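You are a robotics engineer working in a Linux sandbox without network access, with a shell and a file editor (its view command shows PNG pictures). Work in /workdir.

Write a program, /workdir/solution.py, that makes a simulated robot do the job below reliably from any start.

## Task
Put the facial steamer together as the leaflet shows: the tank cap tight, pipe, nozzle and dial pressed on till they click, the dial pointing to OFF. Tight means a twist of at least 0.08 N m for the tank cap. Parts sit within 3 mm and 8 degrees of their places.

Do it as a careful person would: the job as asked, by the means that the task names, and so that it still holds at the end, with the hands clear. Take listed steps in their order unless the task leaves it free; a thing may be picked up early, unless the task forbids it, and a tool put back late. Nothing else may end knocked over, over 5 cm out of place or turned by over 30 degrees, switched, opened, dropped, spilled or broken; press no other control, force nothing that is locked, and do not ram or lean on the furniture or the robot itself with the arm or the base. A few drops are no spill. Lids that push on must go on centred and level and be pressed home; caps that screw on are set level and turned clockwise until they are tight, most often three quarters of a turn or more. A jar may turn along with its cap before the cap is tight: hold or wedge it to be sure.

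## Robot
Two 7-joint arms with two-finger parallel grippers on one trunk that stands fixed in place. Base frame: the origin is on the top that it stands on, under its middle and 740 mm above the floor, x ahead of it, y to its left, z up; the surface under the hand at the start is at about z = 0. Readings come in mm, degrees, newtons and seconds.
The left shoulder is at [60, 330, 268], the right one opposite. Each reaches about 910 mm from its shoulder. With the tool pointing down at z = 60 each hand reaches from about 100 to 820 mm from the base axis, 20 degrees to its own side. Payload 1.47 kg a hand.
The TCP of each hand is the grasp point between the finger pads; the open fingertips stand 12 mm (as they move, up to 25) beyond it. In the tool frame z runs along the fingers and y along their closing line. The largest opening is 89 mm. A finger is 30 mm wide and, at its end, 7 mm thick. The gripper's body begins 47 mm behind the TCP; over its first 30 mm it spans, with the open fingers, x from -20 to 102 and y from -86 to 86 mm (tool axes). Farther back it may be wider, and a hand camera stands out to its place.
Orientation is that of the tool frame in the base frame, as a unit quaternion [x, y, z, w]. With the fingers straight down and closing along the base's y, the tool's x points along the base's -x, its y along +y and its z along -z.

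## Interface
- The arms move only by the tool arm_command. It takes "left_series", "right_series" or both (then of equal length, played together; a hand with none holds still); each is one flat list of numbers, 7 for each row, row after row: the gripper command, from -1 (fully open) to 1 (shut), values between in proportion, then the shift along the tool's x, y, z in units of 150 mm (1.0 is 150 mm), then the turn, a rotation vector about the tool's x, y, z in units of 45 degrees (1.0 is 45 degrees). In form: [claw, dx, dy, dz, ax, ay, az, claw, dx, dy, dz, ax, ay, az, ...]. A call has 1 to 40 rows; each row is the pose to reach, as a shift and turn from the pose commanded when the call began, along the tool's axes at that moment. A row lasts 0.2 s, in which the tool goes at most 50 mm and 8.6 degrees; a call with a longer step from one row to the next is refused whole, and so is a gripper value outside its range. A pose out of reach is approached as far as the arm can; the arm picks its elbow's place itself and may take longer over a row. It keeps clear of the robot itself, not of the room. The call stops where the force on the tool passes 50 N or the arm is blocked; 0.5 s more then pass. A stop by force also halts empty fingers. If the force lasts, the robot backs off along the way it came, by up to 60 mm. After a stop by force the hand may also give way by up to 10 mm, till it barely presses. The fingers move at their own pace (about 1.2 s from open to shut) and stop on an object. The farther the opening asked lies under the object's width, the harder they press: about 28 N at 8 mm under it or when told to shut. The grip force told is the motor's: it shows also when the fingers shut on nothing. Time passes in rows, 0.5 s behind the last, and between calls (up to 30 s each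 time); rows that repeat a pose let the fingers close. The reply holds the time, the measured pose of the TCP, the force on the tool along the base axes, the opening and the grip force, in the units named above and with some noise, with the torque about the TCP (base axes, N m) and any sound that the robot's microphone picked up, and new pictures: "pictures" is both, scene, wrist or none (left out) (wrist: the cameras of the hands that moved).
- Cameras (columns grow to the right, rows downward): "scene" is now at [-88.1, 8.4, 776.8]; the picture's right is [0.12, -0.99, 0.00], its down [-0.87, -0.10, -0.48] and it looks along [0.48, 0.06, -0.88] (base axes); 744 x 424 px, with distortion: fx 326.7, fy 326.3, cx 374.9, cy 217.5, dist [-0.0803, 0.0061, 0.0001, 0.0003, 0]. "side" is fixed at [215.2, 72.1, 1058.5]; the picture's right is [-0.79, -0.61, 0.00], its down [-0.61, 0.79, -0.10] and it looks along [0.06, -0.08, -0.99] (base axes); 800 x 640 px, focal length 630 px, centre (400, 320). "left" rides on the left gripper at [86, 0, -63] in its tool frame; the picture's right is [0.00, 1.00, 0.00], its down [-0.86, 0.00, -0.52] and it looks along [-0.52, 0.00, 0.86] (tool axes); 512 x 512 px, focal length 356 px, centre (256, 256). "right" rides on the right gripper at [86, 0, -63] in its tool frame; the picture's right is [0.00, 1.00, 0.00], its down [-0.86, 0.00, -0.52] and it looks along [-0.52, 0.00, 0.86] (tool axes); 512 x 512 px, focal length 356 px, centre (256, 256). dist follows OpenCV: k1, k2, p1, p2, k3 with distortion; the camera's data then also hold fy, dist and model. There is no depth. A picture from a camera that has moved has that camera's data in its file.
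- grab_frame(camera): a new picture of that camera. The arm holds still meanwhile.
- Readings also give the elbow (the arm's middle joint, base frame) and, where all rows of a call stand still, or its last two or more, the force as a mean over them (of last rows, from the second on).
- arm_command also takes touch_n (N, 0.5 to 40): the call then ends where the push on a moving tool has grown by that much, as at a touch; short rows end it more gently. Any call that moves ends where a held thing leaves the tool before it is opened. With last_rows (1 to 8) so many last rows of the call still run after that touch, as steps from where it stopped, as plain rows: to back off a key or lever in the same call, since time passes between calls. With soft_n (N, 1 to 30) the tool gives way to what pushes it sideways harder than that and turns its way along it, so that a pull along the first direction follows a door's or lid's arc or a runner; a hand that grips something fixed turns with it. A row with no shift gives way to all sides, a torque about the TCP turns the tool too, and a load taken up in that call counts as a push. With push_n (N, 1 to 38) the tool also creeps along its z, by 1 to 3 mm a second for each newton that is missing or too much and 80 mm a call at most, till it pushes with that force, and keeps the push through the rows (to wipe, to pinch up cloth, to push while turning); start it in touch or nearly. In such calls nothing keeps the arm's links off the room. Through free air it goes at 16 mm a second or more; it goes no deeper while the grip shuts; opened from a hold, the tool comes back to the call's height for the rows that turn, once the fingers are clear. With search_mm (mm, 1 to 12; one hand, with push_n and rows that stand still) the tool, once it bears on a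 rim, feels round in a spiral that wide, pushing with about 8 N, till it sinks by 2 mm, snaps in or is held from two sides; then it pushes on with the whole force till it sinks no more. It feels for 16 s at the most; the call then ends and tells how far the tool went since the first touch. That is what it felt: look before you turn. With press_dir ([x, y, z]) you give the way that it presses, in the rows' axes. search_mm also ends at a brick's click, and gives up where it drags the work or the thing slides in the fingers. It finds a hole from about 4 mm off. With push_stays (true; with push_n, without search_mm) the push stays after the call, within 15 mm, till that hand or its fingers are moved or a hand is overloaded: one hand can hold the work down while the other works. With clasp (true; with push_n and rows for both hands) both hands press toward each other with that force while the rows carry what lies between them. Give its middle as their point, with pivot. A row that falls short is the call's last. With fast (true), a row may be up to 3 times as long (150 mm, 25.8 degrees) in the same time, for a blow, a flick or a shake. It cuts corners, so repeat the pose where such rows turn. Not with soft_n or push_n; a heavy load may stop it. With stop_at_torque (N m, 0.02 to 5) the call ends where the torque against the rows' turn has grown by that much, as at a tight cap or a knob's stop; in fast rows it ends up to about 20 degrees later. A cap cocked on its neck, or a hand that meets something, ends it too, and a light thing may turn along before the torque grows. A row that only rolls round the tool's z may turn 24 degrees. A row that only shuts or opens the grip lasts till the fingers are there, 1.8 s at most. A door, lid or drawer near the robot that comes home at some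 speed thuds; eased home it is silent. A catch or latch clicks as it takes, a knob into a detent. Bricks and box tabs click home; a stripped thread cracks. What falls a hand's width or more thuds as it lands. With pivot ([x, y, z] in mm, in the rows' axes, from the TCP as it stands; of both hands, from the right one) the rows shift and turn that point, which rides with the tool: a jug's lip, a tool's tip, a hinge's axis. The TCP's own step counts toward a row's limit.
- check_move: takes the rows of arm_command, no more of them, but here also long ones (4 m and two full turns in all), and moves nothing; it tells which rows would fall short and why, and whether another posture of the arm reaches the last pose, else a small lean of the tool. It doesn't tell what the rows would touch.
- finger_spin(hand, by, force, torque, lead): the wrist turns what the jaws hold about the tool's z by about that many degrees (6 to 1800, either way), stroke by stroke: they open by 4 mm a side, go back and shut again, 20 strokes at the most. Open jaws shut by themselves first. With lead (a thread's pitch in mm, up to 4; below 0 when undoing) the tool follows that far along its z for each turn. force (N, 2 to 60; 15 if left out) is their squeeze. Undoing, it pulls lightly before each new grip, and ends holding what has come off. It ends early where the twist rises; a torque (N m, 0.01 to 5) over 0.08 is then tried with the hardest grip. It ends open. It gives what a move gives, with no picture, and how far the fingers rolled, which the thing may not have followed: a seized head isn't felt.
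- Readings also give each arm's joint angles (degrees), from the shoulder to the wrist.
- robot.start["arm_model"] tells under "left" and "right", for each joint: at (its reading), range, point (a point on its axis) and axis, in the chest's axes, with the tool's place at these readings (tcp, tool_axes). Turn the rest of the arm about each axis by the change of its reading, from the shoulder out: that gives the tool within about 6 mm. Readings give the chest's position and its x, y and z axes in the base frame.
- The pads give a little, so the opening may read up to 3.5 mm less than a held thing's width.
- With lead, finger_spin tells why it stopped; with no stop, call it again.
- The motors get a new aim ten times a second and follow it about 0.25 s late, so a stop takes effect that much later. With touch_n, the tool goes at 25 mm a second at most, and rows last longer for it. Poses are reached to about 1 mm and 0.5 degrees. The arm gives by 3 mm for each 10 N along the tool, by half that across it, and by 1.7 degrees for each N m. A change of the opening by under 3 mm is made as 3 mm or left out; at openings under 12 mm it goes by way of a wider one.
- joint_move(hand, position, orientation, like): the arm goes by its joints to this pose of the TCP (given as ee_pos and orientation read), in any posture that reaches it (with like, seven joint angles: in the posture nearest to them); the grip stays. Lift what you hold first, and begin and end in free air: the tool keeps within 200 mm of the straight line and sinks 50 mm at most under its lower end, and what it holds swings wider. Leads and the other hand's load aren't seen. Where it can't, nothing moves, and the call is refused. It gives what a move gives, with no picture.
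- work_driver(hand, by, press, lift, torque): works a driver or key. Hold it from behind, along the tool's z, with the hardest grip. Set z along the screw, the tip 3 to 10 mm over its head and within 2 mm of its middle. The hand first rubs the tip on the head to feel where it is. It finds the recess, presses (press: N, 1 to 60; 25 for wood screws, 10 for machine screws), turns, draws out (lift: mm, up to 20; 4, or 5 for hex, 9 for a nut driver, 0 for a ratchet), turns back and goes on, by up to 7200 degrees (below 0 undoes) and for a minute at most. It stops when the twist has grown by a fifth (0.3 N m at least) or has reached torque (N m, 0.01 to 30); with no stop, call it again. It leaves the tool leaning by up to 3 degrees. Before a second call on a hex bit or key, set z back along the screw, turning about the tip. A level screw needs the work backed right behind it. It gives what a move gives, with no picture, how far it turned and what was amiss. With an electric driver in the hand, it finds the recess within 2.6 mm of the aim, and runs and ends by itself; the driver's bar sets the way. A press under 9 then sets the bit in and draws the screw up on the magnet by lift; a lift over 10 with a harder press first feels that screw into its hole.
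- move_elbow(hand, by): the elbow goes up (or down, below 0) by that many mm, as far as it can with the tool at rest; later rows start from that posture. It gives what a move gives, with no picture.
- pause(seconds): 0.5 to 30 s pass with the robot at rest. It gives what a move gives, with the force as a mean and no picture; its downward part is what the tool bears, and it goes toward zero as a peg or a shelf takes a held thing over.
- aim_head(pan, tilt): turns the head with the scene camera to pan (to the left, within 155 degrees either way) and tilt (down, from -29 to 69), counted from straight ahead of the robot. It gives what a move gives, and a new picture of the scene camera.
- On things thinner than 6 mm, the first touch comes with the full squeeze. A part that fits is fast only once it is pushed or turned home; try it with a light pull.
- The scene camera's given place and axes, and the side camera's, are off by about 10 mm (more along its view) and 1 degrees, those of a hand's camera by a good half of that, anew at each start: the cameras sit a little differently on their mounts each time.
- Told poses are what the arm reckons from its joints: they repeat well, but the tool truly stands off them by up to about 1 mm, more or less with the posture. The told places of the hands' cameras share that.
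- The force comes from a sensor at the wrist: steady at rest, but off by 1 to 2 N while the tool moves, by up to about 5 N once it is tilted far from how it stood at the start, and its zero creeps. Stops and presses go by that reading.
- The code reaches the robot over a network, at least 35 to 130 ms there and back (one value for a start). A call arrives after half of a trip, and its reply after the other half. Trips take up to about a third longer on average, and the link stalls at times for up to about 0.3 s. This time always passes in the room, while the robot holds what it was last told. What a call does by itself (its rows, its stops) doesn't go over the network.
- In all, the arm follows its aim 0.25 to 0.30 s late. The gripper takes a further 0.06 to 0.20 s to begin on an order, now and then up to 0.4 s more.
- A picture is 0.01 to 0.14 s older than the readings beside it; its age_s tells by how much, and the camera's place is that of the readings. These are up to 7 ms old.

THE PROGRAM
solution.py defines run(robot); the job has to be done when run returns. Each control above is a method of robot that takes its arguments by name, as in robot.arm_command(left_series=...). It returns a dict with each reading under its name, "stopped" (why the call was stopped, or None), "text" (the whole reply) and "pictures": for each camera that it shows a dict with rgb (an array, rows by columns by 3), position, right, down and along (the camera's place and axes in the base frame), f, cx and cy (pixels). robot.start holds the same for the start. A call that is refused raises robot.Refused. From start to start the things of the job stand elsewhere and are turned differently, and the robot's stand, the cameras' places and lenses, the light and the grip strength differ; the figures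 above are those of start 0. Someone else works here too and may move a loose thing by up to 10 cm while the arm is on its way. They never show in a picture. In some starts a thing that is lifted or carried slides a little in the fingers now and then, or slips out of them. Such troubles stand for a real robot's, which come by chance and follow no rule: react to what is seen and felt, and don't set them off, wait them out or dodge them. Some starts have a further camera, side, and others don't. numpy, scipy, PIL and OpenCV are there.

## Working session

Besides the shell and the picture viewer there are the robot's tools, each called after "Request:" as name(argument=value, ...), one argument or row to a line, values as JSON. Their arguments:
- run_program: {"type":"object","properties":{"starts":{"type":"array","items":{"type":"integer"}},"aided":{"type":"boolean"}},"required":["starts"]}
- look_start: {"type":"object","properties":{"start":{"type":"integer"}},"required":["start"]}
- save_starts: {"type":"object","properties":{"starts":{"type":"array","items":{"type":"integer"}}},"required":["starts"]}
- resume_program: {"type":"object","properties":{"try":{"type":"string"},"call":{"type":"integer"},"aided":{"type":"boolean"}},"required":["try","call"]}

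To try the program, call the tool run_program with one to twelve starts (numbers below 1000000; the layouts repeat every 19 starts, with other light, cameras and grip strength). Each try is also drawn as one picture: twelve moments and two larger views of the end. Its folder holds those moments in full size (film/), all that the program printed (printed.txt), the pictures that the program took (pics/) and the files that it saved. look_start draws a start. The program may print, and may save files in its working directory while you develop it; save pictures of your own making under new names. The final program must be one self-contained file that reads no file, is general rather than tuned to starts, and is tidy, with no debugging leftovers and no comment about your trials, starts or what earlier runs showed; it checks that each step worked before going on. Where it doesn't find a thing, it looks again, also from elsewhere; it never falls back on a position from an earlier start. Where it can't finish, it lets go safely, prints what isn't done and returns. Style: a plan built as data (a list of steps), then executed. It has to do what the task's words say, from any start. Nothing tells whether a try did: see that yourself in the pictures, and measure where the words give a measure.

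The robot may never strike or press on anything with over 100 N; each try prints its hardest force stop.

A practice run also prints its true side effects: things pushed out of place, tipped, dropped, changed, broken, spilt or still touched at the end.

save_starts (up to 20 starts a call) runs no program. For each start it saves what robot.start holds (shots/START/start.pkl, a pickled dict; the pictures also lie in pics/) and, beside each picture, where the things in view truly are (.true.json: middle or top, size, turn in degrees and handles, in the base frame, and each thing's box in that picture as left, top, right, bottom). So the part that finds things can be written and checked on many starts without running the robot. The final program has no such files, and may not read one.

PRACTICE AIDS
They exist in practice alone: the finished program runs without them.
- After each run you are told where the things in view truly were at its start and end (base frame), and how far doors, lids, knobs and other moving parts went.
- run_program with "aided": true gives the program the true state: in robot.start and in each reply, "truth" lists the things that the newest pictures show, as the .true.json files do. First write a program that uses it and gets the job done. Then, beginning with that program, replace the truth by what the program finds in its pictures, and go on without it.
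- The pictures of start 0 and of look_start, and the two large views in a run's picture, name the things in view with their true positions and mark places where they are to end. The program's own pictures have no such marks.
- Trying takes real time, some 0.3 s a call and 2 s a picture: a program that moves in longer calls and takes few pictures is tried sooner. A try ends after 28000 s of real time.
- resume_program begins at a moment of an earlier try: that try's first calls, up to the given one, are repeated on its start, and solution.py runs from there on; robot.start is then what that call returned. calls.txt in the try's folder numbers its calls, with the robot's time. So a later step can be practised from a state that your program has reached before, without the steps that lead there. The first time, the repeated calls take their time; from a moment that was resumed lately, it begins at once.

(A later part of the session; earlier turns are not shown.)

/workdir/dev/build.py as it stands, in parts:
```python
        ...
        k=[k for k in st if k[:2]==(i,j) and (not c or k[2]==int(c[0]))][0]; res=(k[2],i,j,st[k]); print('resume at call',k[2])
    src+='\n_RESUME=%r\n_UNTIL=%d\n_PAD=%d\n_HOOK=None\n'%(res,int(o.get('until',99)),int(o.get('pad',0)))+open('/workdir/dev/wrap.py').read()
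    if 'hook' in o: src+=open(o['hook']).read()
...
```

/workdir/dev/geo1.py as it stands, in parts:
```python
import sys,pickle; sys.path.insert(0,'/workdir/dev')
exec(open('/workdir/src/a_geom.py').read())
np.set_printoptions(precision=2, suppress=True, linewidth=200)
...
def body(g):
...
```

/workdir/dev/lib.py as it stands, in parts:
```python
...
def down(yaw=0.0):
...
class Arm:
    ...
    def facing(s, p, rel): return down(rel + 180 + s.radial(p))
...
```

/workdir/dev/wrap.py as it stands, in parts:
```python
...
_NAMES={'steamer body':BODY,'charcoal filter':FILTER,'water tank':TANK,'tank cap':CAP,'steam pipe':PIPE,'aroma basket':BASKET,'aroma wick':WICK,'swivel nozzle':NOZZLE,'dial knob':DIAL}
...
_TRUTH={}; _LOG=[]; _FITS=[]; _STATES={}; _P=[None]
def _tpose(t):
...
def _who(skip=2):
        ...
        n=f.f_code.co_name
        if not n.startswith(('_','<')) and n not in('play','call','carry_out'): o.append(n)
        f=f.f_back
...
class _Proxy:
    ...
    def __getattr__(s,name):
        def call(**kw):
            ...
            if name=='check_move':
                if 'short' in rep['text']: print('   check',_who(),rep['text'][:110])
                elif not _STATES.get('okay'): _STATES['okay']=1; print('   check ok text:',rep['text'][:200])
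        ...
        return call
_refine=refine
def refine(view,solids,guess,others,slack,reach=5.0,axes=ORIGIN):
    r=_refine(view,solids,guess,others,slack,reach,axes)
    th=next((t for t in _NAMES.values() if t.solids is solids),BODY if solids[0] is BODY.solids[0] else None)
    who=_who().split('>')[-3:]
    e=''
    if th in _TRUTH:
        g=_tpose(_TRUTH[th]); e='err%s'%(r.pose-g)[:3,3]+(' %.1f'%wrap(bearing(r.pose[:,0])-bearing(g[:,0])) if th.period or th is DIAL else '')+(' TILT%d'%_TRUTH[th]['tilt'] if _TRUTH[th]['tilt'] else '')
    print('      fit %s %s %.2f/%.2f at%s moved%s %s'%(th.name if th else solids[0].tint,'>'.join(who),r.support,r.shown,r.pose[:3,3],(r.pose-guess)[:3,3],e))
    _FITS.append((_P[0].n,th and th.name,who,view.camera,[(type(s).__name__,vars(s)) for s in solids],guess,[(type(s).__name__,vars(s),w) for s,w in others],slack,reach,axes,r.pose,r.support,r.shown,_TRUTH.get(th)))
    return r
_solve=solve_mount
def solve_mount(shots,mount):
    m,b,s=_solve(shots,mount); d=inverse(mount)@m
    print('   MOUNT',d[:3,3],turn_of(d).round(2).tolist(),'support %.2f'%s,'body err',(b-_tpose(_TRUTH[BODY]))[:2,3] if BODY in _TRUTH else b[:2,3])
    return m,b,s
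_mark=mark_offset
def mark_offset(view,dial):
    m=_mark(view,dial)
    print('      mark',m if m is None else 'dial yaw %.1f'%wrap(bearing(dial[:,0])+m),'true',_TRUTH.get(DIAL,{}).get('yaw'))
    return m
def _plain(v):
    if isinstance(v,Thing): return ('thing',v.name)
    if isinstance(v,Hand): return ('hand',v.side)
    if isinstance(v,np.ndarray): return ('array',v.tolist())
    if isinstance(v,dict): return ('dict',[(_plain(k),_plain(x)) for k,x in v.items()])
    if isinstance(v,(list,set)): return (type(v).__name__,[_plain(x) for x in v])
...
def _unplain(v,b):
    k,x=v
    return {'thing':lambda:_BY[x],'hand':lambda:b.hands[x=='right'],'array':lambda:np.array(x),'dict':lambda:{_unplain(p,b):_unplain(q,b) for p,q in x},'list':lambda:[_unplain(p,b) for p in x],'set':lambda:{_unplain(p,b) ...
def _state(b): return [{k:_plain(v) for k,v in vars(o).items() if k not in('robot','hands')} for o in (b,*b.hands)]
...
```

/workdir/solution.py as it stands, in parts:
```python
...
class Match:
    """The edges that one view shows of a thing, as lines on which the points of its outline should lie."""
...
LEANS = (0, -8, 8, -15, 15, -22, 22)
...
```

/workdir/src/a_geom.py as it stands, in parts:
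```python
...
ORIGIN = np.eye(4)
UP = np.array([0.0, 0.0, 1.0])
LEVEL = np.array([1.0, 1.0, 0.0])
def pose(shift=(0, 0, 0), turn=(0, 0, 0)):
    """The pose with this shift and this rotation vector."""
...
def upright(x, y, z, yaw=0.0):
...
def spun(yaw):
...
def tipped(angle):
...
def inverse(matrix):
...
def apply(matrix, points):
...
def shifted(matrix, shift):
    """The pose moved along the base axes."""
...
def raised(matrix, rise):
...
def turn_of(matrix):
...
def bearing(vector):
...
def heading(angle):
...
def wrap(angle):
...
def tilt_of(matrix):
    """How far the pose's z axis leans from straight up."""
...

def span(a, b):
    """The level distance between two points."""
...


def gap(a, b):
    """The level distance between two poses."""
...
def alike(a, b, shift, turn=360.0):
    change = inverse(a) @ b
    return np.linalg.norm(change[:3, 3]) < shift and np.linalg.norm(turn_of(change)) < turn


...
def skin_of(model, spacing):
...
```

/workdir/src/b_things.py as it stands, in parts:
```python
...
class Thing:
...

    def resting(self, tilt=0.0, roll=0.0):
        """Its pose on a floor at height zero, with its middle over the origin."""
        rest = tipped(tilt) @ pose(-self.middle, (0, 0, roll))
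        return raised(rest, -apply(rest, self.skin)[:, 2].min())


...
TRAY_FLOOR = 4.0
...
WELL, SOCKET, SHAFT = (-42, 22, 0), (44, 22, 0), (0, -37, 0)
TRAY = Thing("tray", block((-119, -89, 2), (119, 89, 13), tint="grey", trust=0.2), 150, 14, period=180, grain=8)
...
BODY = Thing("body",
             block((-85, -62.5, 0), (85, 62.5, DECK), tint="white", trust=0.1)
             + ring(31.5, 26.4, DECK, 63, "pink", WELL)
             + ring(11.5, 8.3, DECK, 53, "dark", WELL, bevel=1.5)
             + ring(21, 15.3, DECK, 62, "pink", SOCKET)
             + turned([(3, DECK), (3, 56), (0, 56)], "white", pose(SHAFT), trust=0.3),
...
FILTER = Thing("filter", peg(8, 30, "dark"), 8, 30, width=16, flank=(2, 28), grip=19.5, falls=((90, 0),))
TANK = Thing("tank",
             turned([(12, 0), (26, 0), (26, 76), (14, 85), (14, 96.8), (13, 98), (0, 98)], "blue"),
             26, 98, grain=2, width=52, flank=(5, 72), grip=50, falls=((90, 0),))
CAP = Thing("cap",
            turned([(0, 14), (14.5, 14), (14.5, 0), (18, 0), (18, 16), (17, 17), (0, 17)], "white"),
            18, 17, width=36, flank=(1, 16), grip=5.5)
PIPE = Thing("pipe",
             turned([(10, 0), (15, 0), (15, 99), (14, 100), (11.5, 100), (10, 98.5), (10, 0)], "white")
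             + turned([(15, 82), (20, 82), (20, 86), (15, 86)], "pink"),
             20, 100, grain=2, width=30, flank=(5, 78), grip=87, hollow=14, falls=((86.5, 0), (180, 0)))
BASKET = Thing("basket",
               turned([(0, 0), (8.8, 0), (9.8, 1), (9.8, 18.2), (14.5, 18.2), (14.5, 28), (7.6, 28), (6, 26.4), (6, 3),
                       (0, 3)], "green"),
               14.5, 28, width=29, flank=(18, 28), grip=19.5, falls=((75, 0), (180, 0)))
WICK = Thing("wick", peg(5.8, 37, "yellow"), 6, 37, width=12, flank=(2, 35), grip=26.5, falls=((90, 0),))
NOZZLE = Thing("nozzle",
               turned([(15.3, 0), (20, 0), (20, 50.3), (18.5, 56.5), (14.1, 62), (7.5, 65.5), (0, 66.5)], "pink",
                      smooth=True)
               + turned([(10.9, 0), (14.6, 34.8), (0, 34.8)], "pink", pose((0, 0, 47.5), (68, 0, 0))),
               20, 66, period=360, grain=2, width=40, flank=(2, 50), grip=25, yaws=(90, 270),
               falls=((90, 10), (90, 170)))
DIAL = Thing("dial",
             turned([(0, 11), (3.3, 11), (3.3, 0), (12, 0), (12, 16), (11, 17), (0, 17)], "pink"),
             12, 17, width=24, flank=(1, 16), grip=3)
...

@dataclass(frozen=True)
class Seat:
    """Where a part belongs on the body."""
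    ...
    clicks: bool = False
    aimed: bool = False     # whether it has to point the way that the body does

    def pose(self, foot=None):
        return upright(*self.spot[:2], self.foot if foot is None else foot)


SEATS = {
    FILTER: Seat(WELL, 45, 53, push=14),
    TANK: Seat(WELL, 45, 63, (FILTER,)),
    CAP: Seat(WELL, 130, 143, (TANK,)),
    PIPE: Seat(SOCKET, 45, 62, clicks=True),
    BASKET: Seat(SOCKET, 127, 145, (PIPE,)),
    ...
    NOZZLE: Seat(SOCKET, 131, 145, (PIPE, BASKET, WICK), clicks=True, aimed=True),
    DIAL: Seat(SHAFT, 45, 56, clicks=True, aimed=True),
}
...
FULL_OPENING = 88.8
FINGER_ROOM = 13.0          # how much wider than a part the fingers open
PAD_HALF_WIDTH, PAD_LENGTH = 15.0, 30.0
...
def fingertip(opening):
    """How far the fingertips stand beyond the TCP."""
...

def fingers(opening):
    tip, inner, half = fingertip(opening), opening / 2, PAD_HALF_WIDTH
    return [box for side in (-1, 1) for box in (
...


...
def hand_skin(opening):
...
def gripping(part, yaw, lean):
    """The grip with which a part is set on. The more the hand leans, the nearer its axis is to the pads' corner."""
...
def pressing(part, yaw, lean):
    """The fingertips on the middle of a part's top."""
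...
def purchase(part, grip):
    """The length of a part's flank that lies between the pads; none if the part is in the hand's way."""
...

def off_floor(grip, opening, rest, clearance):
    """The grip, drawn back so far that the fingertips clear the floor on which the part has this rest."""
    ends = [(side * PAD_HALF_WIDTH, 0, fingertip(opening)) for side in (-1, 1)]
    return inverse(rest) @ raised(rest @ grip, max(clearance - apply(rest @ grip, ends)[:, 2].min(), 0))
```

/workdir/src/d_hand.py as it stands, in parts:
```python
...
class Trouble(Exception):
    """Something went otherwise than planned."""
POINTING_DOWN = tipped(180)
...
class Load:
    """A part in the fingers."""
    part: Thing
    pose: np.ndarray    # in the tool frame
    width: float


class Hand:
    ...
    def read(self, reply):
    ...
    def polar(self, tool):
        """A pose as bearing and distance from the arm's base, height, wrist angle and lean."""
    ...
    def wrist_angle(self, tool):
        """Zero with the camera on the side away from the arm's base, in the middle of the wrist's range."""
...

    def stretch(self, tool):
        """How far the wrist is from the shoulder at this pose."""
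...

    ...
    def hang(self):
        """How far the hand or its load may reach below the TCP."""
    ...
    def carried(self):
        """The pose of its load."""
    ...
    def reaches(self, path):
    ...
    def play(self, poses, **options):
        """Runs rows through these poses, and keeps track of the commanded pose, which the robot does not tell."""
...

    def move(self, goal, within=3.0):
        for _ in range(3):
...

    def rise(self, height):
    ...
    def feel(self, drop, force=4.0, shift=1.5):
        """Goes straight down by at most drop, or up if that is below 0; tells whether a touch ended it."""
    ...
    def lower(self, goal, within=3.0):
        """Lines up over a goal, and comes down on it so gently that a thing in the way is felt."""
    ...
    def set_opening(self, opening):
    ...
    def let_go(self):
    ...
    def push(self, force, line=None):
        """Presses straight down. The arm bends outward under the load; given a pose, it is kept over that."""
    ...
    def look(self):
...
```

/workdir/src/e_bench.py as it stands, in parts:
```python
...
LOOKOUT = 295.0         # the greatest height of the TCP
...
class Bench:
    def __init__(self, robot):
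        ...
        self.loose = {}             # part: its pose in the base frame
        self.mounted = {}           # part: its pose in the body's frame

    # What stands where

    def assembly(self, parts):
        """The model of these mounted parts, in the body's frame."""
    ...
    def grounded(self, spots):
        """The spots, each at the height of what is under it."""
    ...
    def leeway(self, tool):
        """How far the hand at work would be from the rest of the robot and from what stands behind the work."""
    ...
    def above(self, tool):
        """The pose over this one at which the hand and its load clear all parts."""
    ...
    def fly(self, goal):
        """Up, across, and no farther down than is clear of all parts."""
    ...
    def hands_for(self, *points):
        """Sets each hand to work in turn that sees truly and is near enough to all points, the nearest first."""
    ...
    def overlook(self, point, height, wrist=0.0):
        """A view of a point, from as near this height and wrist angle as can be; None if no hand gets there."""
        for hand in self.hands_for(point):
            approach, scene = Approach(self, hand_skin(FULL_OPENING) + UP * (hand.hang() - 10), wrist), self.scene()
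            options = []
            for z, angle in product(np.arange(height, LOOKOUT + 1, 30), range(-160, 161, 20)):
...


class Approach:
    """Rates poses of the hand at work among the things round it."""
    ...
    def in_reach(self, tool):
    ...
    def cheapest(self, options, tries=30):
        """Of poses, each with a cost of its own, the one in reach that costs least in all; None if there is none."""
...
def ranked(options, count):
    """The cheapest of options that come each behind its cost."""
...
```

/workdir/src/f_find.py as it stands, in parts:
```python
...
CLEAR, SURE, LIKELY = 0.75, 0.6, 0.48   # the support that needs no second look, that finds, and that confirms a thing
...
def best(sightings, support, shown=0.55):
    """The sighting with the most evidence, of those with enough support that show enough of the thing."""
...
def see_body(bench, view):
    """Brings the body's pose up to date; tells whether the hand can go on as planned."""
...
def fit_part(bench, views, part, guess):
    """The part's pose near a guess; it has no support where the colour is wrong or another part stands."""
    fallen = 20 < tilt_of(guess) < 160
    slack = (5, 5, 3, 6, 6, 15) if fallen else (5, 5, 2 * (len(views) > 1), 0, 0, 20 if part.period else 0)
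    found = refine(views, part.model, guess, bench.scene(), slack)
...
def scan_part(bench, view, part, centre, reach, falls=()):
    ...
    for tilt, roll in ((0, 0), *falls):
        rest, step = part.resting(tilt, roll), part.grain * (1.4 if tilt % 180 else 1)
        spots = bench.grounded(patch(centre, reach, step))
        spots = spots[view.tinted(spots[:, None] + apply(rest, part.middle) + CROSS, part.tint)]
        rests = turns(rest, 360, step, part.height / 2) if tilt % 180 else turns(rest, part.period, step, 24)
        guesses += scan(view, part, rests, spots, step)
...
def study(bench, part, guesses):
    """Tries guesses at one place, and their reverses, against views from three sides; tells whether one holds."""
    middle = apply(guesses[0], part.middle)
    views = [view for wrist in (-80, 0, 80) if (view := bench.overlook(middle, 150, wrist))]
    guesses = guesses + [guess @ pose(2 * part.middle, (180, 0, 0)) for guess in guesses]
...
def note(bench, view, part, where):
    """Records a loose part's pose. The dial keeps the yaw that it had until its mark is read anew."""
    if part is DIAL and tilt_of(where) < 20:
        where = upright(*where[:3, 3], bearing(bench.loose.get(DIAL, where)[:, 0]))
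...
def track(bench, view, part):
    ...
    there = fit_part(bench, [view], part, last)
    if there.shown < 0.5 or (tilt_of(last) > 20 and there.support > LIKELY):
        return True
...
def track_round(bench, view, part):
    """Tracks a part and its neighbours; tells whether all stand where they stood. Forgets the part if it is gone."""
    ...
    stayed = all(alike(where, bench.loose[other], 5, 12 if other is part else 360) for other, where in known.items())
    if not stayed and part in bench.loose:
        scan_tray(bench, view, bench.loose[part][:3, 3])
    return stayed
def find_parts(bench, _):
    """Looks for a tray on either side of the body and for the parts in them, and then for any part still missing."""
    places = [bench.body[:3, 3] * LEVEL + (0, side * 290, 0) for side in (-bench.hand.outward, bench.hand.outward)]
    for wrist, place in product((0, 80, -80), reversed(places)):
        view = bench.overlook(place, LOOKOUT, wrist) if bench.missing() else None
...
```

```bash
cd /workdir && python - <<'E'
import re
def sub(f,a,b,n=1):
    s=open(f).read(); assert s.count(a)>=1,(f,a); open(f,'w').write(s.replace(a,b) if n==0 else s.replace(a,b,n))
B='src/b_things.py'
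sub(B,'''@dataclass(frozen=True)
class Seat:''','''LEANS = (0, -8, 8, -15, 15, -22, 22, -30, 30, -38, 38, -45, 45)
STROKE = 125.0  # the wrist's angle at either end of a stroke on the cap


@dataclass(frozen=True)
class Seat:''')
sub(B,'''    aimed: bool = False     # whether it has to point the way that the body does
''','''    aimed: bool = False     # whether it has to point the way that the body does
    leans: tuple = LEANS    # those that the hand may have when it sets the part on
    wrist: float = 0.0      # the angle that the wrist had best have then
''')
sub(B,"CAP: Seat(WELL, 130, 143, (TANK,)),","CAP: Seat(WELL, 130, 143, (TANK,), leans=(0,), wrist=STROKE),")
sub(B,"DIAL: Seat(SHAFT, 45, 56,","DIAL: Seat(SHAFT, 45, 54,")
sub(B,'''def fingers(opening):
    tip''','''def lowest_fingertip(tool, opening):
    """The height of the fingertips' lower end with the tool at this pose."""
    return apply(tool, [(side * PAD_HALF_WIDTH, 0, fingertip(opening)) for side in (-1, 1)])[:, 2].min()


def fingers(opening):
    tip''')
s=open(B).read()
i=s.index('def off_floor')
s=s[:i]+'''def off_floor(grip, opening, rest, clearance):
    """The grip, drawn back so far that the fingertips clear the floor on which the part has this rest."""
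    return inverse(rest) @ raised(rest @ grip, max(clearance - lowest_fingertip(rest @ grip, opening), 0))
'''
s=s.replace('''    def resting(self, tilt=0.0, roll=0.0):
        """Its pose on a floor at height zero, with its middle over the origin."""
        rest = tipped(tilt) @ pose(-self.middle, (0, 0, roll))
        return raised(rest, -apply(rest, self.skin)[:, 2].min())
''','''    def top(self, where):
        return apply(where, self.skin)[:, 2].max()

    def resting(self, tilt=0.0, roll=0.0):
        """Its pose on a floor at height zero, with its middle over the origin."""
        rest = tipped(tilt) @ pose(-self.middle, (0, 0, roll))
        return raised(rest, -apply(rest, self.skin)[:, 2].min())
''')
open(B,'w').write(s)
A='src/a_geom.py'
sub(A,'''def span(a, b):''','''def stands(matrix):
    return tilt_of(matrix) < 20


def lies(matrix):
    return 20 <= tilt_of(matrix) < 160


def angle_between(a, b):
    return float(np.linalg.norm(turn_of(inverse(a) @ b)))


def span(a, b):''')
sub(A,'''    change = inverse(a) @ b
    return np.linalg.norm(change[:3, 3]) < shift and np.linalg.norm(turn_of(change)) < turn
''','''    return np.linalg.norm((a - b)[:3, 3]) < shift and angle_between(a, b) < turn
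''')
D='src/d_hand.py'
sub(D,'''    pose: np.ndarray    # in the tool frame
    width: float
''','''    pose: np.ndarray    # in the tool frame
    width: float
    rest: np.ndarray    # how it would be put down
''')
F='src/f_find.py'
sub(F,'''    fallen = 20 < tilt_of(guess) < 160
    slack = (5, 5, 3, 6, 6, 15) if fallen else''','''    slack = (5, 5, 3, 6, 6, 15) if lies(guess) else''')
sub(F,"rest, step = part.resting(tilt, roll), part.grain * (1.4 if tilt % 180 else 1)","rest = part.resting(tilt, roll)\n        step = part.grain * (1.4 if lies(rest) else 1)")
sub(F,"part.height / 2) if tilt % 180 else","part.height / 2) if lies(rest) else")
sub(F,'''    middle = apply(guesses[0], part.middle)
    views = [view for wrist in (-80, 0, 80) if (view := bench.overlook(middle, 150, wrist))]''','''    middle, height = apply(guesses[0], part.middle), max(part.top(guesses[0]) + 60, 150)
    views = [view for wrist in (-80, 0, 80) if (view := bench.overlook(middle, height, wrist))]''')
sub(F,"if part is DIAL and tilt_of(where) < 20:","if part is DIAL and stands(where):")
sub(F,"(tilt_of(last) > 20 and there.support > LIKELY)","(not stands(last) and there.support > LIKELY)")
sub(F,"    if not stayed and part in bench.loose:\n","    if not stayed:\n")
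sub(F,'''for side in (-bench.hand.outward, bench.hand.outward)]
    for wrist, place in product((0, 80, -80), reversed(places)):''','''for side in (bench.hand.outward, -bench.hand.outward)]
    for wrist, place in product((0, 80, -80), places):''')
E_='src/e_bench.py'
sub(E_,'''            approach, scene = Approach(self, hand_skin(FULL_OPENING) + UP * (hand.hang() - 10), wrist), self.scene()
            options = []''','''            lengthened = hand_skin(FULL_OPENING) + (0, 0, hand.hang() - 10)
            approach, scene, options = Approach(self, lengthened, wrist), self.scene(), []''')
sub(E_,'''        self.mounted = {}           # part: its pose in the body's frame
''','''        self.mounted = {}           # part: its pose in the body's frame
        self.home = set()           # the mounted parts that were felt to be home
''')
E
cat > src/g_take.py <<'E'


# ----------------------------------------------------------------------------
# Picking a part up and putting it down
# ----------------------------------------------------------------------------

SQUEEZE = 10.0      # how much narrower than a part the fingers are told to shut
HEAVY = 1.3         # N; no part weighs as much, but the body does
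PINCH_LEANS = (0, -15, 15, -30, 30, -37, 37, -45, 45, 53, 60)
TRAY_SPOTS = [(x, y, 0) for x in range(-80, 81, 40) for y in (-45, 0, 45)]


def come_over(bench, part, grip, girth):
    """Brings the open hand close over a loose part; tells whether all round it stands where it was thought to."""
    hand = bench.hand
    hand.opening = girth + FINGER_ROOM
    bench.fly(bench.loose[part] @ grip)
    if track_round(bench, hand.look(), part):
        goal = bench.loose[part] @ grip
        hand.lower(raised(goal, part.top(bench.loose[part]) + 18 - lowest_fingertip(goal, girth)))
        if track_round(bench, hand.look(), part):
            return True
    view = part in bench.loose and bench.overlook(bench.loose[part][:3, 3], 200)
    if view:
        track_round(bench, view, part)
    return False


def pick(bench, part, grip, girth, rest):
    """Takes a loose part and lifts it a little, unless things round it have moved; tells whether it did."""
    if not come_over(bench, part, grip, girth):
        return False
    hand, where = bench.hand, bench.loose.pop(part)
    unladen = hand.force[2]
    hand.lower(where @ grip)
    hand.set_opening(girth - SQUEEZE)
    if abs(hand.width - girth) > 3:
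        hand.let_go()
        raise Trouble(f"the fingers did not close on the {part.name}")
    held = inverse(hand.tool) @ where
    held[1, 3] -= apply(held, part.middle)[1]   # the jaws have centred it
    hand.load, hand.clicked, level = Load(part, held, hand.width, rest), False, hand.aim
    in_seat = span(where[:, 3], apply(bench.body, SEATS[part].spot)) < 5
    if hand.feel(-15, force=10, shift=5) or (in_seat and unladen - hand.weigh() > HEAVY):
        hand.move(level)
        hand.let_go()
        if in_seat:
            bench.mounted[part] = inverse(bench.body) @ where
        raise Trouble(f"the {part.name} sticks fast")
    return True


def landing(bench, part, grip, girth, rest):
    """The tool's pose with which a part in this grip rests on a free spot; None if there is none in reach.

    A part that has to be aimed is best turned to the arm as it will be on its seat; a lying one, across the arm.
    """
    hand, seat = bench.hand, bench.body @ SEATS[part].pose()
    spots = [bench.loose.get(part, hand.tool)[:3, 3] * LEVEL] + [apply(tray, TRAY_SPOTS) for tray in bench.trays]
    obstacles = skin_of(bench.scene(part), 12.0)
    obstacles = obstacles[obstacles[:, 2] > TRAY_FLOOR + 3]
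    options = []
    for spot in bench.grounded(np.vstack(spots)):
        clearance = (np.linalg.norm((obstacles - spot) * LEVEL, axis=1) - 0.3 * obstacles[:, 2]).min()
        for where in (upright(*spot, yaw) @ rest for yaw in range(0, 360, 30)):
            turn = wrap(hand.facing(where) - hand.facing(seat)) if SEATS[part].aimed and stands(where) else 0
            options.append((400 / (max(clearance, 0) + 10) + (turn / 60) ** 2, where @ grip))
    lifted = apply(inverse(rest @ grip) @ raised(rest, 3), part.skin)
    skin = np.vstack([hand_skin(girth + FINGER_ROOM), lifted])
    return Approach(bench, skin, 90 if lies(rest) else 0, [part]).cheapest(options)


def put_down(bench):
    """Sets the load down on a free spot, by touch, and looks how it rests there."""
    hand, load = bench.hand, bench.hand.load
    goal = landing(bench, load.part, inverse(load.pose), load.width, load.rest)
    if goal is None:
        raise Trouble(f"there is no room to put the {load.part.name} down")
    bench.fly(goal)
    hand.lower(raised(goal, 20))
    hand.feel(24, force=2.5)
    hand.let_go()
    hand.move(hand.tool @ pose((0, 0, -20)))
    bench.loose[load.part] = goal @ load.pose
    if not study(bench, load.part, [goal @ load.pose]):
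        del bench.loose[load.part]


def pinches(part, where, goal):
    """Grips across a part as it rests, each with its cost and the rest in which it puts the part down at goal tilt."""
    tilt, up = tilt_of(where), where[2, :3]
    for sign, lean, height, clearance in product((1, -1), PINCH_LEANS, np.linspace(*part.flank, 5), (2, 12)):
        before, after = part.resting(sign * tilt), part.resting(sign * goal)
        grip = pose(UP * height) @ tipped(180 + lean - sign * tilt) @ pose((0, 0, 8 - fingertip(part.width)))
        grip = off_floor(off_floor(grip, part.width, before, clearance), part.width, after, 2)
        if (min(PINCH_LEANS) <= lean + sign * (goal - tilt) <= max(PINCH_LEANS)
                and apply(after @ grip, hand_skin(part.width + FINGER_ROOM))[:, 2].min() > 1):
            for yaw in [bearing(-sign * up)] if lies(where) else range(0, 360, 30):
                length = purchase(part, spun(yaw) @ grip)
                if length >= 4:
                    yield 30 / length + abs(height / part.height - 0.5), spun(yaw) @ grip, after @ spun(-yaw)


def end_pinches(part, where):
    """Grips from above on the ends of a lying part, in the same form."""
    rest = part.resting(tilt_of(where), 180 - bearing(where[2, :3]))
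    for yaw in (90, 270):
        yield 0, inverse(rest) @ upright(0, 0, fingertip(part.height) + 2, yaw) @ POINTING_DOWN, rest


def rearrange(bench, part):
    """Puts a loose part down anew: a quarter turn nearer to upright if that can be done, or else at a handier place."""
    where = bench.loose[part]
    ways = [(part.width, pinches(part, where, tilt_of(where)))]
    if not stands(where):
        ways.insert(0, (part.width, pinches(part, where, 0 if lies(where) else part.falls[0][0])))
    if lies(where) and part.height < 40:
        ways.append((part.height, end_pinches(part, where)))
    for girth, grips in ways:
        grips = list(grips)
        for _ in bench.hands_for(where[:3, 3]):
            taking = Approach(bench, hand_skin(girth + FINGER_ROOM), without=[part])
            for grip, rest in ranked([(own + taking.cost(where @ grip), (grip, rest)) for own, grip, rest in grips], 40):
                if taking.in_reach(where @ grip) and landing(bench, part, grip, girth, rest) is not None:
                    if pick(bench, part, grip, girth, rest):
                        put_down(bench)
                    return
    del bench.loose[part]
    raise Trouble(f"no hand can take the {part.name}")


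def seat_approach(bench, part):
    seat = SEATS[part]
    return Approach(bench, hand_skin(part.width + FINGER_ROOM), seat.wrist, (part, *seat.onto))


def seated(bench, part, grip):
    """The tool's poses with which a part in this grip is home, each behind its cost."""
    home = bench.body @ SEATS[part].pose()
    if SEATS[part].aimed:
        return [(abs(spin), home @ spun(spin) @ grip) for spin in (0, -2, 2)]
    return [(0, home @ spun(spin) @ grip) for spin in part.yaws]


def choose_grip(bench, part):
    """A grip with which a hand can both take a standing part and set it on its seat; None if there is none."""
    where, seat = bench.loose[part], SEATS[part]
    home = bench.body @ seat.pose()
    for _ in bench.hands_for(where[:3, 3], home[:3, 3], home[:3, 3]):
        taking, setting = Approach(bench, hand_skin(part.width + FINGER_ROOM), without=[part]), seat_approach(bench, part)
        options = []
        for lean in seat.leans:
            grips = [grip for yaw in part.yaws if purchase(part, grip := gripping(part, yaw, lean)) >= 4]
            to_set = [max(setting.cost(home @ spun(spin) @ grip) for spin in ((-6, 0, 6) if seat.aimed else (0,)))
                      for grip in grips]
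            options += [((cost if seat.aimed else min(to_set)) + taking.cost(where @ grip), grip)
                        for cost, grip in zip(to_set, grips)]
        for grip in ranked(options, 80):
            if setting.cheapest(seated(bench, part, grip)) is not None and taking.in_reach(where @ grip):
                return grip
    return None


def take(bench, part):
    """Takes a part in a grip with which it can be set on; finds it, stands it up or moves it first if need be."""
    for _ in range(8):
        if bench.hand.load:
            return
        if part not in bench.loose:
            hunt(bench, part)
        grip = choose_grip(bench, part) if stands(bench.loose[part]) else None
        if grip is None:
            rearrange(bench, part)
        elif pick(bench, part, grip, part.width, ORIGIN):
            return
    raise Trouble(f"the {part.name} cannot be taken as it is needed")
E
cat > src/h_mount.py <<'E'


# ----------------------------------------------------------------------------
# Setting a part on and pressing it home
# ----------------------------------------------------------------------------

HOVER = 14.0
FEEL_RADII = (0, 0.4, 0.7, 0.9, 1.1, 1.3, 1.5, 1.7, 1.9)
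PRESSES = (6, 13, 20, 26, 32, 38)
AIM_TOLERANCE = 8.0


def see_held(bench, view):
    """Brings the pose of the part in the fingers up to date: it may have slid down between the pads."""
    hand, scene = bench.hand, bench.scene()
    part, where = hand.load.part, hand.carried()
    slides = np.arange(0, 15, 0.75)
    support = [Match(view, part.model, raised(where, -slide), scene, 2.0).support() for slide in slides]
    if max(support) > max(SURE, max(support[:3]) + 0.1):
        where = raised(where, -slides[np.argmax(support)])
    marked = read_mark(view, where) if part is DIAL else None
    hand.load.pose = inverse(hand.tool) @ (where if marked is None else marked)


def see_seat(bench, view, part):
    """The pose of a part's seat, moved to where the parts that it goes on are seen."""
    seat = SEATS[part]
    if seat.onto:
        found = refine([view], bench.assembly(seat.onto), bench.body, bench.scene(), (1, 1, 0, 0, 0, 0), 3)
        if best([found], SURE, 0.3) and gap(found.pose, bench.body) < 3:
            return found.pose @ seat.pose()
    return bench.body @ seat.pose()


def bring(bench, part):
    """Carries the held part to a little over its seat, in line with it."""
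    hand, seat = bench.hand, SEATS[part]
    hover = max(seat.mouth, bench.top(seat.onto)) - seat.foot + HOVER
    for _ in range(4):
        goal = seat_approach(bench, part).cheapest(seated(bench, part, inverse(hand.load.pose)))
        if goal is None:
            raise Trouble(f"the hand cannot set the {part.name} on its seat")
        spin = inverse(bench.body @ seat.pose()) @ goal @ hand.load.pose
        bench.fly(goal)
        if see_body(bench, hand.look()):
            hand.lower(raised(bench.body @ seat.pose() @ spin @ inverse(hand.load.pose), hover))
            view = hand.look()
            see_held(bench, view)
            if see_body(bench, view):
                hand.move(raised(see_seat(bench, view, part) @ spin @ inverse(hand.load.pose), hover - 5), within=1)
                return
    raise Trouble("the body does not stay where it is")


def foot_height(hand):
    return hand.carried()[2, 3]


def insert(bench, part):
    """Lowers the held part into its seat; where it meets the rim, it is lifted and tried a little to the side."""
    hand, seat, start = bench.hand, SEATS[part], bench.hand.aim
    for k, radius in enumerate(FEEL_RADII):
        if radius:
            hand.move(shifted(start, heading(137.5 * k) * radius + UP * (hand.tool[2, 3] + 3 - start[2, 3])))
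        hand.feel(foot_height(hand) - seat.foot + 2, force=3)
        line = hand.tool
        hand.push(6, line)
        if foot_height(hand) < seat.mouth - 0.5:
            hand.push(seat.push, line)
        if foot_height(hand) < seat.mouth - 1.2:
            return
    raise Trouble(f"the {part.name} does not enter its seat")


def leave(bench, part):
    """Lets go of a part on its seat, and lifts the fingers over its top."""
    hand, seat = bench.hand, SEATS[part]
    bench.mounted[part] = seat.pose(max(foot_height(hand), seat.foot))
    hand.let_go()
    hand.move(raised(hand.tool, part.height - part.grip + 18))


def set_on(bench, part):
    """Takes a part and leaves it on its seat, unless it stands there already."""
    if part not in bench.mounted:
        take(bench, part)
        bring(bench, part)
        insert(bench, part)
        if part is CAP:
            turn_stroke(bench)
        leave(bench, part)


def see_aim(bench, part):
    """How far a mounted part is turned from the way that the body points; None if no view shows it."""
    for wrist in (bench.hand.wrist_angle(bench.hand.tool), 0, 90, -90):
        top = apply(bench.body @ bench.mounted[part], UP * part.height)
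        view = bench.overlook(top, min(top[2] + 80, LOOKOUT), wrist)
        if view and see_body(bench, view):
            found = best([refine([view], part.model, bench.body @ bench.mounted[part], bench.scene(),
                                 (1, 1, 1, 3, 3, 15 if part.period else 0))], SURE, 0.6)
            where = found and (read_mark(view, found.pose) if part is DIAL else found.pose)
            if where is not None:
                return wrap(bearing(where[:, 0]) - bearing(bench.body[:, 0]))
    return None


def check_aim(bench, part):
    """Looks whether a mounted part points the right way. One that does not and is not yet fast is loose again."""
    fast = part in bench.home or bench.hand.clicked
    off = see_aim(bench, part)
    if off is None and not fast:
        del bench.mounted[part]
        raise Trouble(f"the {part.name} is not to be seen on its seat")
    if off is not None and abs(off) > (AIM_TOLERANCE if fast else 0.6 * AIM_TOLERANCE):
        if not fast:
            bench.loose[part] = bench.body @ bench.mounted.pop(part) @ spun(off)
        raise Trouble(f"the {part.name} is turned {abs(off):.0f} degrees from where it should point")


def press_home(bench, part):
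    """Feels with the fingertips how high a mounted part stands, and presses it down until it is home."""
    hand, seat = bench.hand, SEATS[part]
    see_body(bench, hand.look())
    tools = [bench.body @ raised(bench.mounted[part], 2) @ pressing(part, yaw, lean)
             for yaw in range(0, 360, 15) for lean in LEANS]
    line = Approach(bench, hand_skin(part.hollow), hand.wrist_angle(hand.tool)).cheapest(
        [(angle_between(tool, hand.tool) / 40, tool) for tool in tools])
    if line is None:
        raise Trouble(f"the hand cannot press on the {part.name}")
    level = line[2, 3] - 2 - (bench.mounted[part][2, 3] - seat.foot)
    hand.opening = part.hollow
    if gap(line, hand.tool) > 25 or angle_between(line, hand.tool) > 12:
        bench.fly(line)
    hand.set_opening(part.hollow)
    hand.lower(raised(line, 8), within=1)
    if not hand.feel(hand.aim[2, 3] - level + 4):
        del bench.mounted[part]
        raise Trouble(f"the {part.name} is not on its seat")
    for force in PRESSES:
        hand.push(force, line)
        proud = hand.tool[2, 3] - level
        if proud < 1.5 and (hand.clicked or not seat.clicks):
            bench.mounted[part] = seat.pose()
            bench.home.add(part)
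            hand.move(raised(hand.tool, 20))
            return
    bench.mounted[part] = seat.pose(seat.foot + max(proud, 0))
    if part is not CAP and not hand.clicked:
        bench.loose[part] = bench.body @ bench.mounted.pop(part)
    raise Trouble(f"the {part.name} does not go home")


# ----------------------------------------------------------------------------
# The tank's cap
# ----------------------------------------------------------------------------

PITCH = 3.0
SCREW_PUSH = 8.0
WEDGE_MOMENT = 0.6  # N m; tips the tank against its well so that it cannot turn along
TIGHT = 0.16        # N m; twice what is asked, as the wrist's reading is noisy


def twist_clockwise(hand, angle, step=20.0):
    count = math.ceil(angle / step)
    poses = [hand.aim @ spun(angle * (k + 1) / count) for k in range(count)]
    hand.play(poses + poses[-1:] * 2, push_n=SCREW_PUSH)


def turn_stroke(bench):
    """Turns the held cap as far as the wrist goes; tells whether it went down its thread all the way."""
    hand = bench.hand
    angle, before = max(hand.wrist_angle(hand.tool) + STROKE, 20), hand.tool[2, 3]
    while angle > 40 and not (bench.leeway(hand.aim @ spun(angle)) > 0
                              and hand.reaches([hand.aim @ spun(angle * k / 6) for k in range(1, 7)])):
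        angle -= 20
    twist_clockwise(hand, angle)
    return before - hand.tool[2, 3] > 0.6 * PITCH * angle / 360


def regrip_cap(bench, wrist):
    """Takes the mounted cap anew, with the wrist turned back; returns the force and torque read before it pushes."""
    hand = bench.hand
    see_body(bench, hand.look())
    cap = bench.body @ bench.mounted[CAP]
    approach = Approach(bench, hand_skin(CAP.width + FINGER_ROOM), wrist, (CAP, TANK))
    goal = approach.cheapest([(0, cap @ gripping(CAP, yaw, 0)) for yaw in CAP.yaws])
    if goal is None:
        raise Trouble("the hand cannot take the cap")
    hand.opening = CAP.width + FINGER_ROOM
    if gap(goal, hand.tool) > 25:
        bench.fly(goal)
    hand.lower(goal, within=1)
    hand.set_opening(CAP.width - SQUEEZE)
    if abs(hand.width - CAP.width) > 3:
        hand.let_go()
        del bench.mounted[CAP]
        raise Trouble("the cap is not on the tank")
    hand.load = Load(CAP, inverse(hand.tool) @ cap, hand.width, ORIGIN)
    zero = hand.force, hand.torque
    hand.push(SCREW_PUSH)
    return zero


def screw_down(bench, _):
    """Turns the cap, stroke by stroke, until it sinks no more."""
    for _ in range(6):
        if bench.mounted[CAP][2, 3] < SEATS[CAP].foot + 0.3:
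            return
        regrip_cap(bench, STROKE)
        sank = turn_stroke(bench)
        leave(bench, CAP)
        if not sank:
            return


def tighten(bench, _):
    """Wedges the tank in its well by tipping it, and turns the cap until the twist is enough."""
    hand = bench.hand
    force, torque = regrip_cap(bench, 90)
    foot = apply(bench.body, SEATS[TANK].pose()[:3, 3])
    axis = heading(bearing(bench.body[:3, 3] - foot) + 90)

    def wedged(angle):
        return pose(foot, axis * angle) @ pose(-foot) @ hand.aim

    def moment():
        return -(hand.torque - torque + np.cross(hand.tool[:3, 3] - foot, hand.force - force) / 1000) @ axis

    tip = 0
    while tip < 10 and moment() < WEDGE_MOMENT:
        hand.play([wedged(1)] * 4, push_n=SCREW_PUSH)
        tip += 1
    twist = turned = 0
    while twist < TIGHT and turned < 170:
        angle = 9 if twist < 0.09 else 4
        twist_clockwise(hand, angle, 5)
        twist, turned = -(hand.torque - torque) @ hand.tool[:3, 2], turned + angle
    hand.play([wedged(-tip * (k + 1) / 4) for k in range(4)])
    leave(bench, CAP)
    if twist < TIGHT:
        raise Trouble("the cap is not yet tight")
E
cat > src/i_plan.py <<'E'


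# ----------------------------------------------------------------------------
# The plan
# ----------------------------------------------------------------------------

@dataclass(frozen=True)
class Step:
    aim: str
    part: Thing
    actions: tuple      # each is called with the bench and the part, and raises Trouble if it did not work


PLAN = [
    Step("find the body", BODY, (find_body,)),
    Step("find the parts", TRAY, (find_parts,)),
    Step("put the filter in its seat", FILTER, (set_on, press_home)),
    Step("put the tank over the filter", TANK, (set_on, press_home)),
    Step("screw the cap tight", CAP, (set_on, screw_down, tighten, press_home)),
    Step("click the pipe into its socket", PIPE, (set_on, press_home)),
    Step("put the basket in the pipe", BASKET, (set_on, press_home)),
    Step("put the wick in the basket", WICK, (set_on, press_home)),
    Step("click the nozzle onto the pipe", NOZZLE, (set_on, check_aim, press_home)),
    Step("click the dial on", DIAL, (set_on, check_aim, press_home)),
    Step("see that the dial points to OFF", DIAL, (check_aim,)),
    Step("take the hands away", BODY, (park_both,)),
]
ATTEMPTS = 5


def back_off(bench, _):
    """After trouble: takes the hand up, waits for anything that fell to come to rest, and puts its load down."""
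    hand = bench.hand
    if hand.load and hand.load.part in bench.mounted:
        hand.let_go()
    hand.rise(bench.above(hand.tool)[2, 3])
    hand.rest(3)
    if hand.load:
        put_down(bench)


def let_go_safely(bench, _):
    """Lowers a load for which no place was found until it touches what is under it, and leaves it there."""
    if bench.hand.load:
        bench.hand.feel(bench.hand.tool[2, 3], force=3)
        bench.hand.let_go()


def attempt(bench, step):
    """Runs a step's actions in turn; tells whether they all worked."""
    try:
        for action in step.actions:
            action(bench, step.part)
    except (Trouble, bench.robot.Refused) as trouble:
        print(f"Trying to {step.aim}: {trouble}.")
        return False
    return True


BACK_OFF = Step("back off", BODY, (back_off,))
GIVE_UP = Step("let go and stand clear", BODY, (let_go_safely, park_both))


def carry_out(bench, step):
    for _ in range(ATTEMPTS):
        if attempt(bench, step):
            return True
        attempt(bench, BACK_OFF)
    return False


def run(robot):
    bench = Bench(robot)
    for number, step in enumerate(PLAN):
        if not carry_out(bench, step):
            attempt(bench, GIVE_UP)
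            print("Not done: " + "; ".join(left.aim for left in PLAN[number:]) + ".")
            return
    print("The steamer is put together.")
E
python - <<'E'
def sub(f,a,b):
    s=open(f).read(); assert s.count(a)==1,(f,a); open(f,'w').write(s.replace(a,b))
D='/workdir/src/d_hand.py'
sub(D,'''    def stretch(self, tool):''','''    def facing(self, where):
        """How a thing is turned, counted from the line from the arm's base to it."""
        return bearing(where[:, 0]) - bearing(where[:3, 3] - self.base)

    def stretch(self, tool):''')
sub(D,'''    def move(self, goal, within=3.0):''','''    def weigh(self):
        """The upward force on the hand at rest."""
        self.play([self.aim] * 3)
        return self.force[2]

    def move(self, goal, within=3.0):''')
W='/workdir/dev/wrap.py'
s=open(W).read()
i=s.index('_refine=refine'); j=s.index('_solve=solve_mount')
s=s[:i]+'''_refine=refine
def _err(th,p):
    if th not in _TRUTH: return ''
    t=_TRUTH[th]
    if t['tilt']>3: return 'mid err%s TILT%d/%d'%((apply(p,th.middle)-t['centre']),t['tilt'],tilt_of(p))
    g=_tpose(t); return 'err%s'%(p-g)[:3,3]+(' %.1f'%wrap(bearing(p[:,0])-bearing(g[:,0])) if th.period or th is DIAL else '')
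def refine(views,model,guess,others,slack,reach=4.0):
    r=_refine(views,model,guess,others,slack,reach)
    th=next((t for t in (*_NAMES.values(),TRAY) if t.model is model),BODY if model[0][0] is BODY.model[0][0] else None)
    who=_who().split('>')[-3:]
    print('      fit %s %s %.2f/%.2f e%.0f at%s moved%s %s'%(th.name if th else 'stack','>'.join(who),r.support,r.shown,r.evidence,r.pose[:3,3],(r.pose-guess)[:3,3],_err(th,r.pose)))
    _FITS.append((_P[0].n,th and th.name,who,[v.camera for v in views],guess,slack,reach,r.pose,r.support,r.shown,_TRUTH.get(th),_P[0].bench.hand.white))
    return r
_see_held=see_held
def see_held(bench,view):
    h=bench.hand; a=h.carried(); _see_held(bench,view); b=h.carried()
    print('      held',h.load.part.name,'before',_err(h.load.part,a),'after',_err(h.load.part,b),'SLIDE %.1f'%(a-b)[2,3] if abs((a-b)[2,3])>.1 else '')
    _FITS.append((_P[0].n,h.load.part.name,['held'],[view.camera],a,None,None,b,0,0,_TRUTH.get(h.load.part),h.white))
_pick=pick
def pick(bench,part,grip,girth,rest):
    t=bench.loose[part]@grip; h=bench.hand
    print('   PICK',part.name,h.side,'polar',h.polar(t),'stretch %.0f'%h.stretch(t),'leeway %.0f'%bench.leeway(t),'tilt %.0f->%.0f'%(tilt_of(bench.loose[part]),tilt_of(rest)),'purchase',purchase(part,grip),'cpu %.0f'%_time.process_time())
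    return _pick(bench,part,grip,girth,rest)
'''+s[j:]
i=s.index('_mark=mark_offset'); j=s.index('def _plain')
s=s[:i]+'''_mark=read_mark
def read_mark(view,dial):
    m=_mark(view,dial)
    print('      mark',m if m is None else 'dial yaw %.1f'%bearing(m[:,0]),'true',_TRUTH.get(DIAL,{}).get('yaw'))
    return m
'''+s[j:]
s=s.replace("    if isinstance(v,Hand): return ('hand',v.side)\n","    if isinstance(v,Hand): return ('hand',v.side)\n    if isinstance(v,Load): return ('load',[_plain(x) for x in vars(v).values()])\n")
s=s.replace("'raw':lambda:x}","'raw':lambda:x,'load':lambda:Load(*[_unplain(p,b) for p in x])}")
s=s.replace("n not in('play','call','carry_out')","n not in('play','call','carry_out','attempt')")
s=s.replace("print('   check',_who(),rep['text'][:110])","print('   check',_who()[-40:],rep['text'][:130])")
open(W,'w').write(s)
E
sed -i 's/\[a-%s\]/[a-%s]/' dev/v.py; python dev/build.py; python -m pyflakes solution.py 2>/dev/null | head; awk 'length>120{print FILENAME": "FNR}' src/*.py
```

```text
2034 lines
src/g_take.py: 123
src/g_take.py: 150
```

```bash
cd /workdir && python dev/build.py pad=1 && cat > dev/p.sh <<'E'
#!/bin/bash
# p.sh RUN [grep pattern]
f=$(ls -d /workdir/runs/$1* | head -1)/printed.txt
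grep -v "scan_part\|^ *$" $f | cut -c1-${W:-190}
E
chmod +x dev/p.sh
```

```text
2034 lines
```

Request:
run_program(
  starts=[0,11],
  aided=true,
)

```text
start 0: the program ran to its end; ended at 714 s after 394 calls; force stops 5, the hardest at 77 N; side effects: none; picture: runs/024_start0/film.png
truly, at the start (base frame, mm): steamer body middle [299.0, 13.0, 32.0], turned -78.0 degrees; charcoal filter middle [345.0, 257.0, 19.0], turned -90.0 degrees; water tank middle [335.0, 322.0, 53.0], turned -90.0 degrees; aroma basket middle [271.0, -175.0, 18.0], turned -95.0 degrees; aroma wick middle [340.0, -186.0, 23.0], turned -95.0 degrees; tank cap middle [275.0, 192.0, 13.0], turned -90.0 degrees; steam pipe middle [321.0, -340.0, 54.0], turned -95.0 degrees; swivel nozzle middle [320.0, -257.0, 41.0], turned -75.0 degrees; dial knob middle [345.0, 197.0, 13.0], turned -150.0 degrees; steamer leaflet middle [590.0, -49.0, 133.0], turned -77.0 degrees; right steamer tray middle [293.0, -262.0, 7.0], turned -95.0 degrees; left steamer tray middle [305.0, 277.0, 7.0], turned -90.0 degrees; honey stock carton middle [690.0, 375.0, 55.0], turned -91.0 degrees; olive stock carton middle [690.0, -430.0, 55.0], turned -92.0 degrees
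truly, at the end (base frame, mm): steamer body middle [299.0, 13.0, 32.0], turned -78.0 degrees; charcoal filter middle [312.0, 59.0, 60.0], turned -93.0 degrees; water tank middle [312.0, 58.0, 94.0], turned 101.0 degrees; aroma basket middle [271.0, -175.0, 18.0], turned -95.0 degrees; aroma wick middle [340.0, -186.0, 23.0], turned -95.0 degrees; tank cap middle [312.0, 58.0, 139.0], turned -74.0 degrees; steam pipe middle [302.0, 277.0, 54.0], turned -101.0 degrees; swivel nozzle middle [320.0, -257.0, 41.0], turned -75.0 degrees; dial knob middle [345.0, 197.0, 13.0], turned -150.0 degrees; right steamer tray middle [293.0, -262.0, 7.0], turned -95.0 degrees; left steamer tray middle [305.0, 277.0, 7.0], turned -90.0 degrees; olive stock carton middle [690.0, -430.0, 55.0], turned -92.0 degrees; honey stock carton middle [690.0, 375.0, 55.0], turned -91.0 degrees; steamer leaflet middle [590.0, -49.0, 133.0], turned -77.0 degrees; aloe stock carton middle [690.0, 615.0, 55.0], turned -88.0 degrees
                                                                                                                                                                                                                                                                                                                                                                                                                                                                                                                                                                                                                                                                                                                                                                                                                                                                                                                                                                                                                                                                                                                                                                                                                                                                                                                                                                                                                                    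                                                                                                                                                                                                                                                                                                                                                                                                                                                                                                                                                                                                                                                                                                                                                                                                                                                           
TROUBLES [(131, 'the fingers did not close on the cap'), (379, 'the left hand was stopped on its way'), (382, 'the left hand was stopped on its way'), (385, 'the left hand was stopped on its way'), (388, 'the left hand was stopped on its way'), (391, 'the left hand was stopped on its way')]

start 11: the program ran to its end; ended at 2642 s after 1086 calls; force stops 2, the hardest at 73 N; side effects: steamer leaflet is still touched; picture: runs/024_start11/film.png
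truly, at the start (base frame, mm): steamer body middle [204.0, -244.0, 32.0], turned -78.0 degrees; charcoal filter middle [245.0, 7.0, 19.0], turned -90.0 degrees; water tank middle [235.0, 72.0, 53.0], turned -90.0 degrees; aroma basket middle [163.0, -437.0, 18.0], turned -89.0 degrees; aroma wick middle [233.0, -441.0, 23.0], turned -89.0 degrees; tank cap middle [175.0, -58.0, 13.0], turned -90.0 degrees; steam pipe middle [231.0, -596.0, 54.0], turned -89.0 degrees; swivel nozzle middle [221.0, -514.0, 41.0], turned -69.0 degrees; dial knob middle [245.0, -53.0, 13.0], turned -150.0 degrees; right steamer tray middle [194.0, -522.0, 7.0], turned -89.0 degrees; left steamer tray middle [205.0, 27.0, 7.0], turned -90.0 degrees; steamer leaflet middle [470.0, -279.0, 133.0], turned -101.0 degrees; honey stock carton middle [590.0, 125.0, 55.0], turned -91.0 degrees
truly, at the end (base frame, mm): steamer body middle [205.0, -244.0, 32.0], turned -78.0 degrees; charcoal filter middle [217.0, -198.0, 60.0], turned 177.0 degrees; water tank middle [217.0, -198.0, 94.0], turned 124.0 degrees; aroma basket middle [163.0, -437.0, 18.0], turned -89.0 degrees; aroma wick middle [233.0, -441.0, 23.0], turned -89.0 degrees; tank cap middle [217.0, -198.0, 139.0], turned -148.0 degrees; steam pipe middle [151.0, -561.0, 54.0], turned -119.0 degrees; swivel nozzle middle [221.0, -514.0, 41.0], turned -69.0 degrees; dial knob middle [216.0, -53.0, 13.0], turned -149.0 degrees; steamer leaflet middle [455.0, 1.0, 257.0], turned 10.0 degrees; aloe stock carton middle [590.0, 365.0, 55.0], turned -88.0 degrees; honey stock carton middle [597.0, 132.0, 55.0], turned -91.0 degrees; left steamer tray middle [171.0, 26.0, 7.0], turned -89.0 degrees
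                                                                                                                                                                                                                                                                                                                                                                                                                                                                                                                                                                                                                                                                                                                                                                                                                                                                                                                                                                                                                                                                                                                                                                                                                                                                                                                                                                                                                                                                                                                                                                                                                                                                                                                                                                                                                                                                                                                                                                                                                                                                                                                                                                                                                                                                                                                                  
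TROUBLES [(501, 'the pipe is not to be seen'), (763, 'the pipe is not to be seen'), (1000, 'the pipe is not to be seen'), (1078, 'the right hand was stopped on its way'), (1083, 'the right hand fell short'), (1086, 'the right hand was stopped on its way')]
```

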